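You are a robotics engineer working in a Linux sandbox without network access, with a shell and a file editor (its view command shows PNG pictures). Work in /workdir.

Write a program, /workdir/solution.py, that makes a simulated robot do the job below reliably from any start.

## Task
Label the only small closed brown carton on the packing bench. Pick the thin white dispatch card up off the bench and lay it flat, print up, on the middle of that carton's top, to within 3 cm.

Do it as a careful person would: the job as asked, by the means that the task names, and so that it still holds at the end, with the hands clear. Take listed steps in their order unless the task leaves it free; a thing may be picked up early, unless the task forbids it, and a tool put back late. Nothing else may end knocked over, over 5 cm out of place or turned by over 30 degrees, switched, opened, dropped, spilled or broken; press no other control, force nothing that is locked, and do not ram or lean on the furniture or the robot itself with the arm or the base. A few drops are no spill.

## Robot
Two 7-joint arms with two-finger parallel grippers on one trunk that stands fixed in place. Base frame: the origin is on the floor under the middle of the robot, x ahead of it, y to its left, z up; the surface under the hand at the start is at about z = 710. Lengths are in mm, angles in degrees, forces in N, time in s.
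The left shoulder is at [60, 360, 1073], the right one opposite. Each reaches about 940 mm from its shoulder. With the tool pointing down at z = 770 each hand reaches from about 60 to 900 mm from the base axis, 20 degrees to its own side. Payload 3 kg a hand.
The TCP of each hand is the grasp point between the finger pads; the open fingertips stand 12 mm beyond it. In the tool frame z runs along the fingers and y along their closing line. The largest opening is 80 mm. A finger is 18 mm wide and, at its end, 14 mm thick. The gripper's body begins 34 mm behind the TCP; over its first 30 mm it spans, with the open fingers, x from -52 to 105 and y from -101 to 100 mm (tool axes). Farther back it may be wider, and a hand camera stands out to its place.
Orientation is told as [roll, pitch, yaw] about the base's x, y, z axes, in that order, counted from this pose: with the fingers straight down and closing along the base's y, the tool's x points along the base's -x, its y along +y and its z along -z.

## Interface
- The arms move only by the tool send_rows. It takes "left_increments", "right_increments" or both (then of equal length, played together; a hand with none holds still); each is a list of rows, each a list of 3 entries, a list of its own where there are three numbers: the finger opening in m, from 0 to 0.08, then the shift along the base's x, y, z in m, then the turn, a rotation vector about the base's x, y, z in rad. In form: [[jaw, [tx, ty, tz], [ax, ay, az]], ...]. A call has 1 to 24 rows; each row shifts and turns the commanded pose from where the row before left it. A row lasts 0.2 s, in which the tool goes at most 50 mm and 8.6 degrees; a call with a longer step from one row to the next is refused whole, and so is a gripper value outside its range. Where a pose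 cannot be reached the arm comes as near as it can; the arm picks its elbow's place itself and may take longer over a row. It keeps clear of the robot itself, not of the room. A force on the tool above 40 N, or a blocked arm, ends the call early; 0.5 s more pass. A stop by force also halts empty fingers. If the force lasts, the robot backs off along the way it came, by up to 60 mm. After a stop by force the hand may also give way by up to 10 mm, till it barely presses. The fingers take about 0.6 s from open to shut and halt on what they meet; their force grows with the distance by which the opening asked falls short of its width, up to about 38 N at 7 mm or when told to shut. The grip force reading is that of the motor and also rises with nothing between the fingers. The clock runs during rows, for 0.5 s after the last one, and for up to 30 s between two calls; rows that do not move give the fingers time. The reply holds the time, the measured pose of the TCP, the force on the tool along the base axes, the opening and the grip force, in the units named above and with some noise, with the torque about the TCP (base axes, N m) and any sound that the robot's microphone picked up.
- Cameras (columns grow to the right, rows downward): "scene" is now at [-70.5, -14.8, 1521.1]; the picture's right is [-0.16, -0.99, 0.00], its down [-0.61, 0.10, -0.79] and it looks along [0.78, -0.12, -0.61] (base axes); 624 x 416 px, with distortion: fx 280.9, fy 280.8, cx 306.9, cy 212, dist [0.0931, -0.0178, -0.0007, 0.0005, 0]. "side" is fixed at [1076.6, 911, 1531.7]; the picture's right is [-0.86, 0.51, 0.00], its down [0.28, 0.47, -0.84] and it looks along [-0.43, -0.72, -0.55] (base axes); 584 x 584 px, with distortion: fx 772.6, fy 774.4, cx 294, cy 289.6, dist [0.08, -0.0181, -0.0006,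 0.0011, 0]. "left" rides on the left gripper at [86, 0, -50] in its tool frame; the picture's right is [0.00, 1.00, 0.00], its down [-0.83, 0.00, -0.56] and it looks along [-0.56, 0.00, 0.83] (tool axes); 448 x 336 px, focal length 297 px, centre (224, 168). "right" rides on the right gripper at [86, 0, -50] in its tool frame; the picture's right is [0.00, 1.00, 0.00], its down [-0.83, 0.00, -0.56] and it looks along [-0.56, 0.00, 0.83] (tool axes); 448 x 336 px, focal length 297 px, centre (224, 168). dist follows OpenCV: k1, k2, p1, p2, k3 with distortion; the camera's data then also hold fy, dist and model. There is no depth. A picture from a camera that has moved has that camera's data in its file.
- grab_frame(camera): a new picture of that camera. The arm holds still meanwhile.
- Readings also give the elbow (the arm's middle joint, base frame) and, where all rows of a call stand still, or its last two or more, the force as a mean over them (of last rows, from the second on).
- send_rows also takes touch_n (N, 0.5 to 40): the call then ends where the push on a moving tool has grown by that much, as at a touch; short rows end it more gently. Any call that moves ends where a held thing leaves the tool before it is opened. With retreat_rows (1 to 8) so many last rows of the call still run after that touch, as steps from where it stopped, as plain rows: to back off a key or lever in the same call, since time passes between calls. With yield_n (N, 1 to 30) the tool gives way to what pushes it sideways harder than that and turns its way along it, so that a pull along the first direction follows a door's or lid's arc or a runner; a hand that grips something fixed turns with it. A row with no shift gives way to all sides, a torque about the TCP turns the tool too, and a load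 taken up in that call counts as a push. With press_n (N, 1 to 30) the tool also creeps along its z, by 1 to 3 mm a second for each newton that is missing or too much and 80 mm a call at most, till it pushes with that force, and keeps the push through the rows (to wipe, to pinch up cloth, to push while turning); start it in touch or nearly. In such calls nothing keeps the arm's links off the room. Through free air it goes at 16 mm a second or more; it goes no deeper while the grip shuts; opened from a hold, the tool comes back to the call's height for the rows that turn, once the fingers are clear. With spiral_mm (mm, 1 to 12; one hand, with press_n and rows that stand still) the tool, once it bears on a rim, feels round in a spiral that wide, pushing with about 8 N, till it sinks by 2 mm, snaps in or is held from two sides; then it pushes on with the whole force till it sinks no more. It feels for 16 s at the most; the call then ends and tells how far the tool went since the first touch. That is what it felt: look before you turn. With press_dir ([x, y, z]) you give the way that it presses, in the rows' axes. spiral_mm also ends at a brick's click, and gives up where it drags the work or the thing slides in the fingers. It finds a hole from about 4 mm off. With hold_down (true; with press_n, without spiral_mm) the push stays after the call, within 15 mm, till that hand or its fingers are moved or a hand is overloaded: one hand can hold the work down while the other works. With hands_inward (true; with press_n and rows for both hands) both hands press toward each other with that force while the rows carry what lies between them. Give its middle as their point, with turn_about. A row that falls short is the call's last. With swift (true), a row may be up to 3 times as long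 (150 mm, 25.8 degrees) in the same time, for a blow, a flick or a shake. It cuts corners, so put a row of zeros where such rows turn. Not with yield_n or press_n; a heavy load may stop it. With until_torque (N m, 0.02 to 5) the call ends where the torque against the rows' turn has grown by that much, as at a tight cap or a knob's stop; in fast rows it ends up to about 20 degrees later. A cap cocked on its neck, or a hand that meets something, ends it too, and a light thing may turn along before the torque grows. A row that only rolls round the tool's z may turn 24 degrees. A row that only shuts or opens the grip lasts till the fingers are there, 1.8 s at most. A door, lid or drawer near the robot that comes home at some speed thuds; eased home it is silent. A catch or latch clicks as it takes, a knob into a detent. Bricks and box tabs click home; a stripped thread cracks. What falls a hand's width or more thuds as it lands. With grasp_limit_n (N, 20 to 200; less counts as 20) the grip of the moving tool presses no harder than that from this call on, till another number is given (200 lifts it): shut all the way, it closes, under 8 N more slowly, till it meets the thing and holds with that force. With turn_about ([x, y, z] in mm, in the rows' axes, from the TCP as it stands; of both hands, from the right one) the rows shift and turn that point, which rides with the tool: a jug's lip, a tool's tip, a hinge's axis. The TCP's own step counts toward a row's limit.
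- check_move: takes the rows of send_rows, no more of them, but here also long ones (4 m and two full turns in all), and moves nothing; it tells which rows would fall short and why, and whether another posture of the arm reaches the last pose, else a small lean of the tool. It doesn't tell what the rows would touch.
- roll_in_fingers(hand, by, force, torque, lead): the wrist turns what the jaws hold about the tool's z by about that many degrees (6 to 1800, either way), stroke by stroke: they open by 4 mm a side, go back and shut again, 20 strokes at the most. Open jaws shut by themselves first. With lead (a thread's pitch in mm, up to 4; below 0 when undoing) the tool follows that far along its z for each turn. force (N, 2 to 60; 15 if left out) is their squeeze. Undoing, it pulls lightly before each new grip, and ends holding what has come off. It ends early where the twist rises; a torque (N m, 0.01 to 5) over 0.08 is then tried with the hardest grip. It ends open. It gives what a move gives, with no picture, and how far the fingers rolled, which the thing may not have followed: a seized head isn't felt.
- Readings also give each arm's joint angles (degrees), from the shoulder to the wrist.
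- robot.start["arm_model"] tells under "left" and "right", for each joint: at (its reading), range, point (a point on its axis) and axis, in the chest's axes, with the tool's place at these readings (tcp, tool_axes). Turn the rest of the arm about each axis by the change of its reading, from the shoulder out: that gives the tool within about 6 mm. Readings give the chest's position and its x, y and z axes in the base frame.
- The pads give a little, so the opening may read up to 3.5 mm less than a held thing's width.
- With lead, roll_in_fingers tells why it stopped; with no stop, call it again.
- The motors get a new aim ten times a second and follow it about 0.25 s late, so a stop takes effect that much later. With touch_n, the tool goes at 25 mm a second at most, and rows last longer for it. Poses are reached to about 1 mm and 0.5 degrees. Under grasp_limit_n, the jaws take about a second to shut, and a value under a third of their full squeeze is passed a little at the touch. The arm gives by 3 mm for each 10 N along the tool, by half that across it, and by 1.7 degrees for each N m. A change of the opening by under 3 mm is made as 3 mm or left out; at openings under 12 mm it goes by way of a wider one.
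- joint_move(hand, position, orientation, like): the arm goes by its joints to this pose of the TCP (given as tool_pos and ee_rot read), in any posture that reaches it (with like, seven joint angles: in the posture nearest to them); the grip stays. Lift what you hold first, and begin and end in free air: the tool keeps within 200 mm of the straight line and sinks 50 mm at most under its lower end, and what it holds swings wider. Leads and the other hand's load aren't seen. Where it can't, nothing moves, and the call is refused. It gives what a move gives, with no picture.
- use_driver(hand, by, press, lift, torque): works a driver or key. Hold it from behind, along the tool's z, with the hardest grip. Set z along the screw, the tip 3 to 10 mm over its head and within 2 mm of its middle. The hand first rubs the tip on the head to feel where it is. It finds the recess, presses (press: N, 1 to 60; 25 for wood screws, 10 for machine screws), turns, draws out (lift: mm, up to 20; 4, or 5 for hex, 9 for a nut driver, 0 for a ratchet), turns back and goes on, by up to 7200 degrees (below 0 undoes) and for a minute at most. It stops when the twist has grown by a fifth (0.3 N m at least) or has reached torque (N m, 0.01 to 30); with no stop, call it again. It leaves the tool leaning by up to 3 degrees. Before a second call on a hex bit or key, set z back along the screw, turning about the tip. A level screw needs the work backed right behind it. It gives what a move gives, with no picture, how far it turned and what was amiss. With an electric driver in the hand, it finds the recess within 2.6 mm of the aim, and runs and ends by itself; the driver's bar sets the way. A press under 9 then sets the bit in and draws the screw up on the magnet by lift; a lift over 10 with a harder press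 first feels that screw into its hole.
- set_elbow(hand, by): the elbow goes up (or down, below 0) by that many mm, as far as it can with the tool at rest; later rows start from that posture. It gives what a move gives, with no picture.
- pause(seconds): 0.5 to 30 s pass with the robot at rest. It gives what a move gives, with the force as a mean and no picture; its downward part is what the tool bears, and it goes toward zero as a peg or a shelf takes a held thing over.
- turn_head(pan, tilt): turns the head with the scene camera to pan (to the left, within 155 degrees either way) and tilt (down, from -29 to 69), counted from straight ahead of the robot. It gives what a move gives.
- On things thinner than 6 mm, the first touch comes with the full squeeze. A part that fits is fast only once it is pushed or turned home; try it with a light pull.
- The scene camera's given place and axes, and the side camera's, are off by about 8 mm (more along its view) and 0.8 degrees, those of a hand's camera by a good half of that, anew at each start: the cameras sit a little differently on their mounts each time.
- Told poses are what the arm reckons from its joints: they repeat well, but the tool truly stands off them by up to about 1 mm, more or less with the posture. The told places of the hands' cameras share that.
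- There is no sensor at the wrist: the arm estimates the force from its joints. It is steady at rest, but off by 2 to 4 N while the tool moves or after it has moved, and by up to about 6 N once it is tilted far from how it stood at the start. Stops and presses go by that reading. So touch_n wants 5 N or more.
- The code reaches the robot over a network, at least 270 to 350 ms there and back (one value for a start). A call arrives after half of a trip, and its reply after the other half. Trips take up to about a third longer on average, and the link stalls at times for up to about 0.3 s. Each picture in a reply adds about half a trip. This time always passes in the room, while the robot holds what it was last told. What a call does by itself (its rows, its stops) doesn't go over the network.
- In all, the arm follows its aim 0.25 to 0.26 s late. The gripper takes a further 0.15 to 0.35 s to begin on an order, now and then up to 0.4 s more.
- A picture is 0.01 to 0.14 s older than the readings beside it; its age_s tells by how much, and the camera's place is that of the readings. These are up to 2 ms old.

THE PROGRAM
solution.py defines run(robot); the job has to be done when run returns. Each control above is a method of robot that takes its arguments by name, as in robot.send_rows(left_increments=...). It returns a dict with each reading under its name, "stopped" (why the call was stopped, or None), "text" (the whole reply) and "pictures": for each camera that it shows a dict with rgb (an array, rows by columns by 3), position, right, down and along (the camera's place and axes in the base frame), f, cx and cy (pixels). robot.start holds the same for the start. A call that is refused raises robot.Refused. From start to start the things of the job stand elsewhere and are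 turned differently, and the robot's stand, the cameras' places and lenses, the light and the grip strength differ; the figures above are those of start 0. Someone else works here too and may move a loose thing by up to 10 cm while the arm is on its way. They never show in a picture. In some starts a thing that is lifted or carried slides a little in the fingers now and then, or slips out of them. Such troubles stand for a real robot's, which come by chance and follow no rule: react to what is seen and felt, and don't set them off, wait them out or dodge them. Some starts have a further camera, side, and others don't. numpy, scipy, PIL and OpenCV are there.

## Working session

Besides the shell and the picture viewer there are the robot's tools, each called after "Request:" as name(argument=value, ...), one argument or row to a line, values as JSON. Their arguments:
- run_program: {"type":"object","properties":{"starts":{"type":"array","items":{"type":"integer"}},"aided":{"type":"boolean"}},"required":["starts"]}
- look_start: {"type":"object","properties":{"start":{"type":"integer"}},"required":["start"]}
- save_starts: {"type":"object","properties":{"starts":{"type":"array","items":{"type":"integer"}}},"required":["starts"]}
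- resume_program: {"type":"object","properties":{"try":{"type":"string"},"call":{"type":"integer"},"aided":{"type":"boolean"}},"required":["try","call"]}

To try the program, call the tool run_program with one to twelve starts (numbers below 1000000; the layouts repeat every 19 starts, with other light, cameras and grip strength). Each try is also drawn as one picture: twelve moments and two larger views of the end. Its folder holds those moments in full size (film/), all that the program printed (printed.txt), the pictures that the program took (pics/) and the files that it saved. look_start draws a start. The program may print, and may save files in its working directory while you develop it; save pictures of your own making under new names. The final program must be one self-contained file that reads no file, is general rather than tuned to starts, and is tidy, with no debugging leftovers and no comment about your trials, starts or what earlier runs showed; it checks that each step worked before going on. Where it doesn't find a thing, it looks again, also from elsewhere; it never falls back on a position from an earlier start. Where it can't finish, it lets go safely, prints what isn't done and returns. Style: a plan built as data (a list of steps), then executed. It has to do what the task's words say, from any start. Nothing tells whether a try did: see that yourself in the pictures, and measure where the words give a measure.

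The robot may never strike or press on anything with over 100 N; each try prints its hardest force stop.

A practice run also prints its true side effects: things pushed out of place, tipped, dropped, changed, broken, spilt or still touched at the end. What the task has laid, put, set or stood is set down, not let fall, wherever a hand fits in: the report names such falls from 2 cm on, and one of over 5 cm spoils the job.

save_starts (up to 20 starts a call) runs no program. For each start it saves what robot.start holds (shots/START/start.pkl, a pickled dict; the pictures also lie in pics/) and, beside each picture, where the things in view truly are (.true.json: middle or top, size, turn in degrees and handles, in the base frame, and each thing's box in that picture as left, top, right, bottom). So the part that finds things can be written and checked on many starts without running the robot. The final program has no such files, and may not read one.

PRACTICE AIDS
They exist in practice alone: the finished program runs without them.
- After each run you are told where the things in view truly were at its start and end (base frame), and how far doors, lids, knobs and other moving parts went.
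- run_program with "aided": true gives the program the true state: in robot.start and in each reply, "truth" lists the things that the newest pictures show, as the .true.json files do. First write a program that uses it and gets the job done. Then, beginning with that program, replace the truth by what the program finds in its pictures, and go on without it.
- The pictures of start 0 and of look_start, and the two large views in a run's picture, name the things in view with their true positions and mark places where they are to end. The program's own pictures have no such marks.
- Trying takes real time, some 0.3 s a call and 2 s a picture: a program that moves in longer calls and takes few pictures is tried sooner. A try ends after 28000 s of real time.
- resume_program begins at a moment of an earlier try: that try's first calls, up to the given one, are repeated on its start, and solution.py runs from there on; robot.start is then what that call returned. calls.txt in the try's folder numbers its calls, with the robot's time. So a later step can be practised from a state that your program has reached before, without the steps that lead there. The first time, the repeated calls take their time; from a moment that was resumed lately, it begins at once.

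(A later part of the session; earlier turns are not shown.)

View /tmp/m.png

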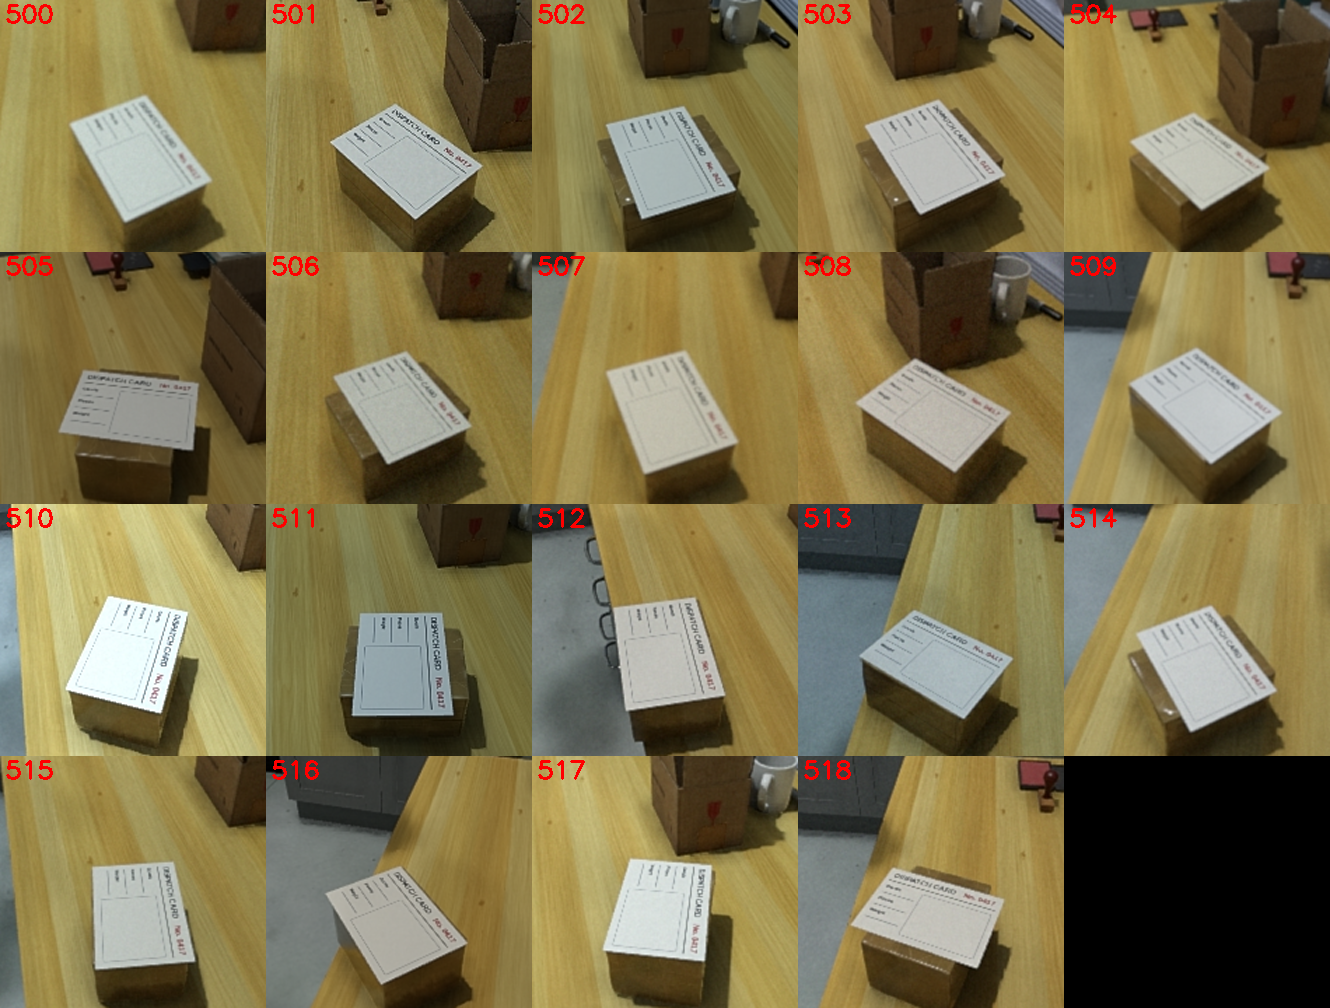

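View /workdir/runs/055_start518/film.png

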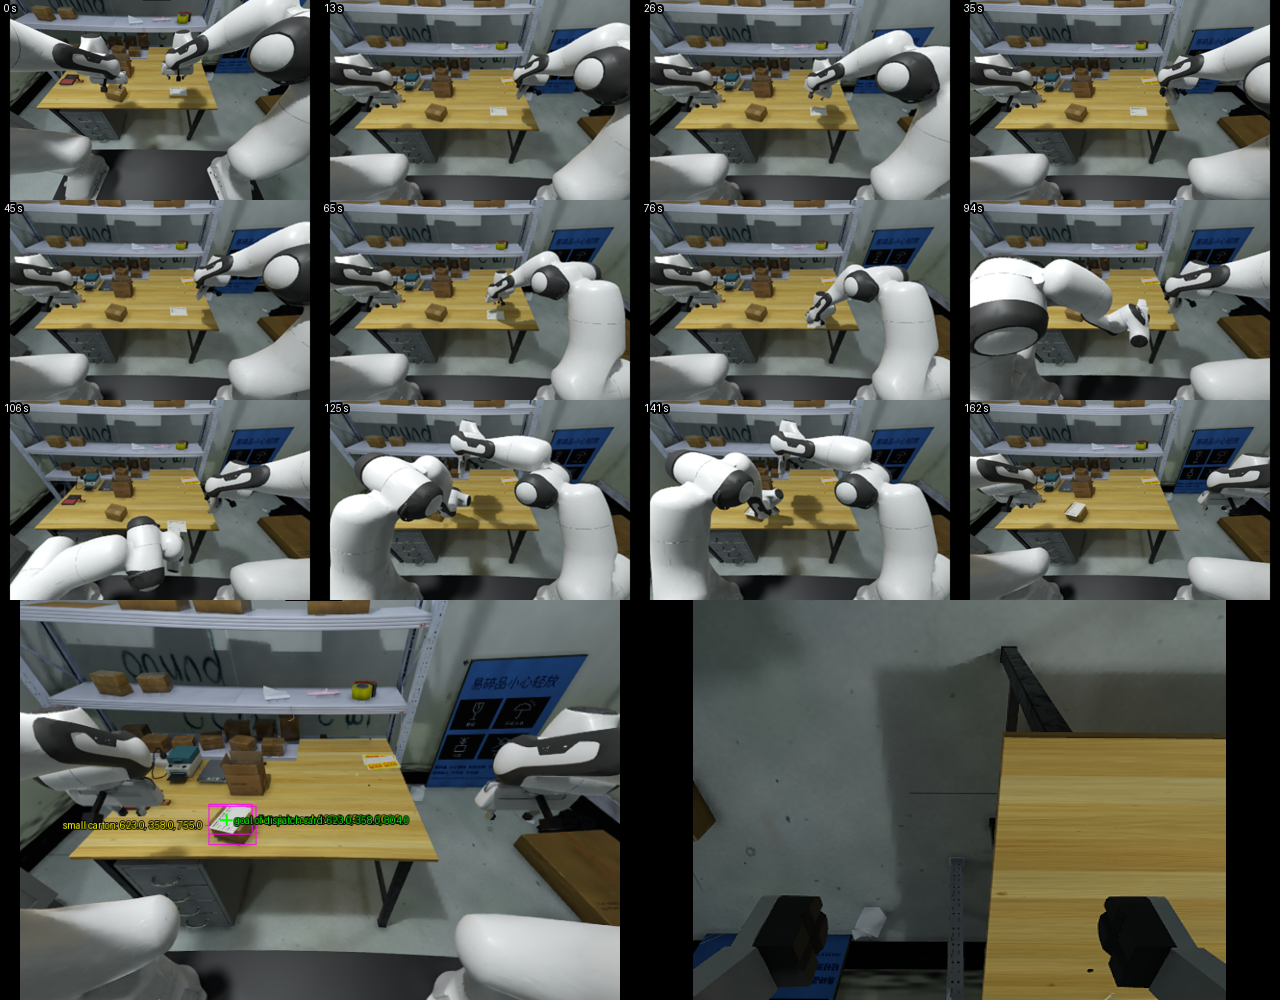

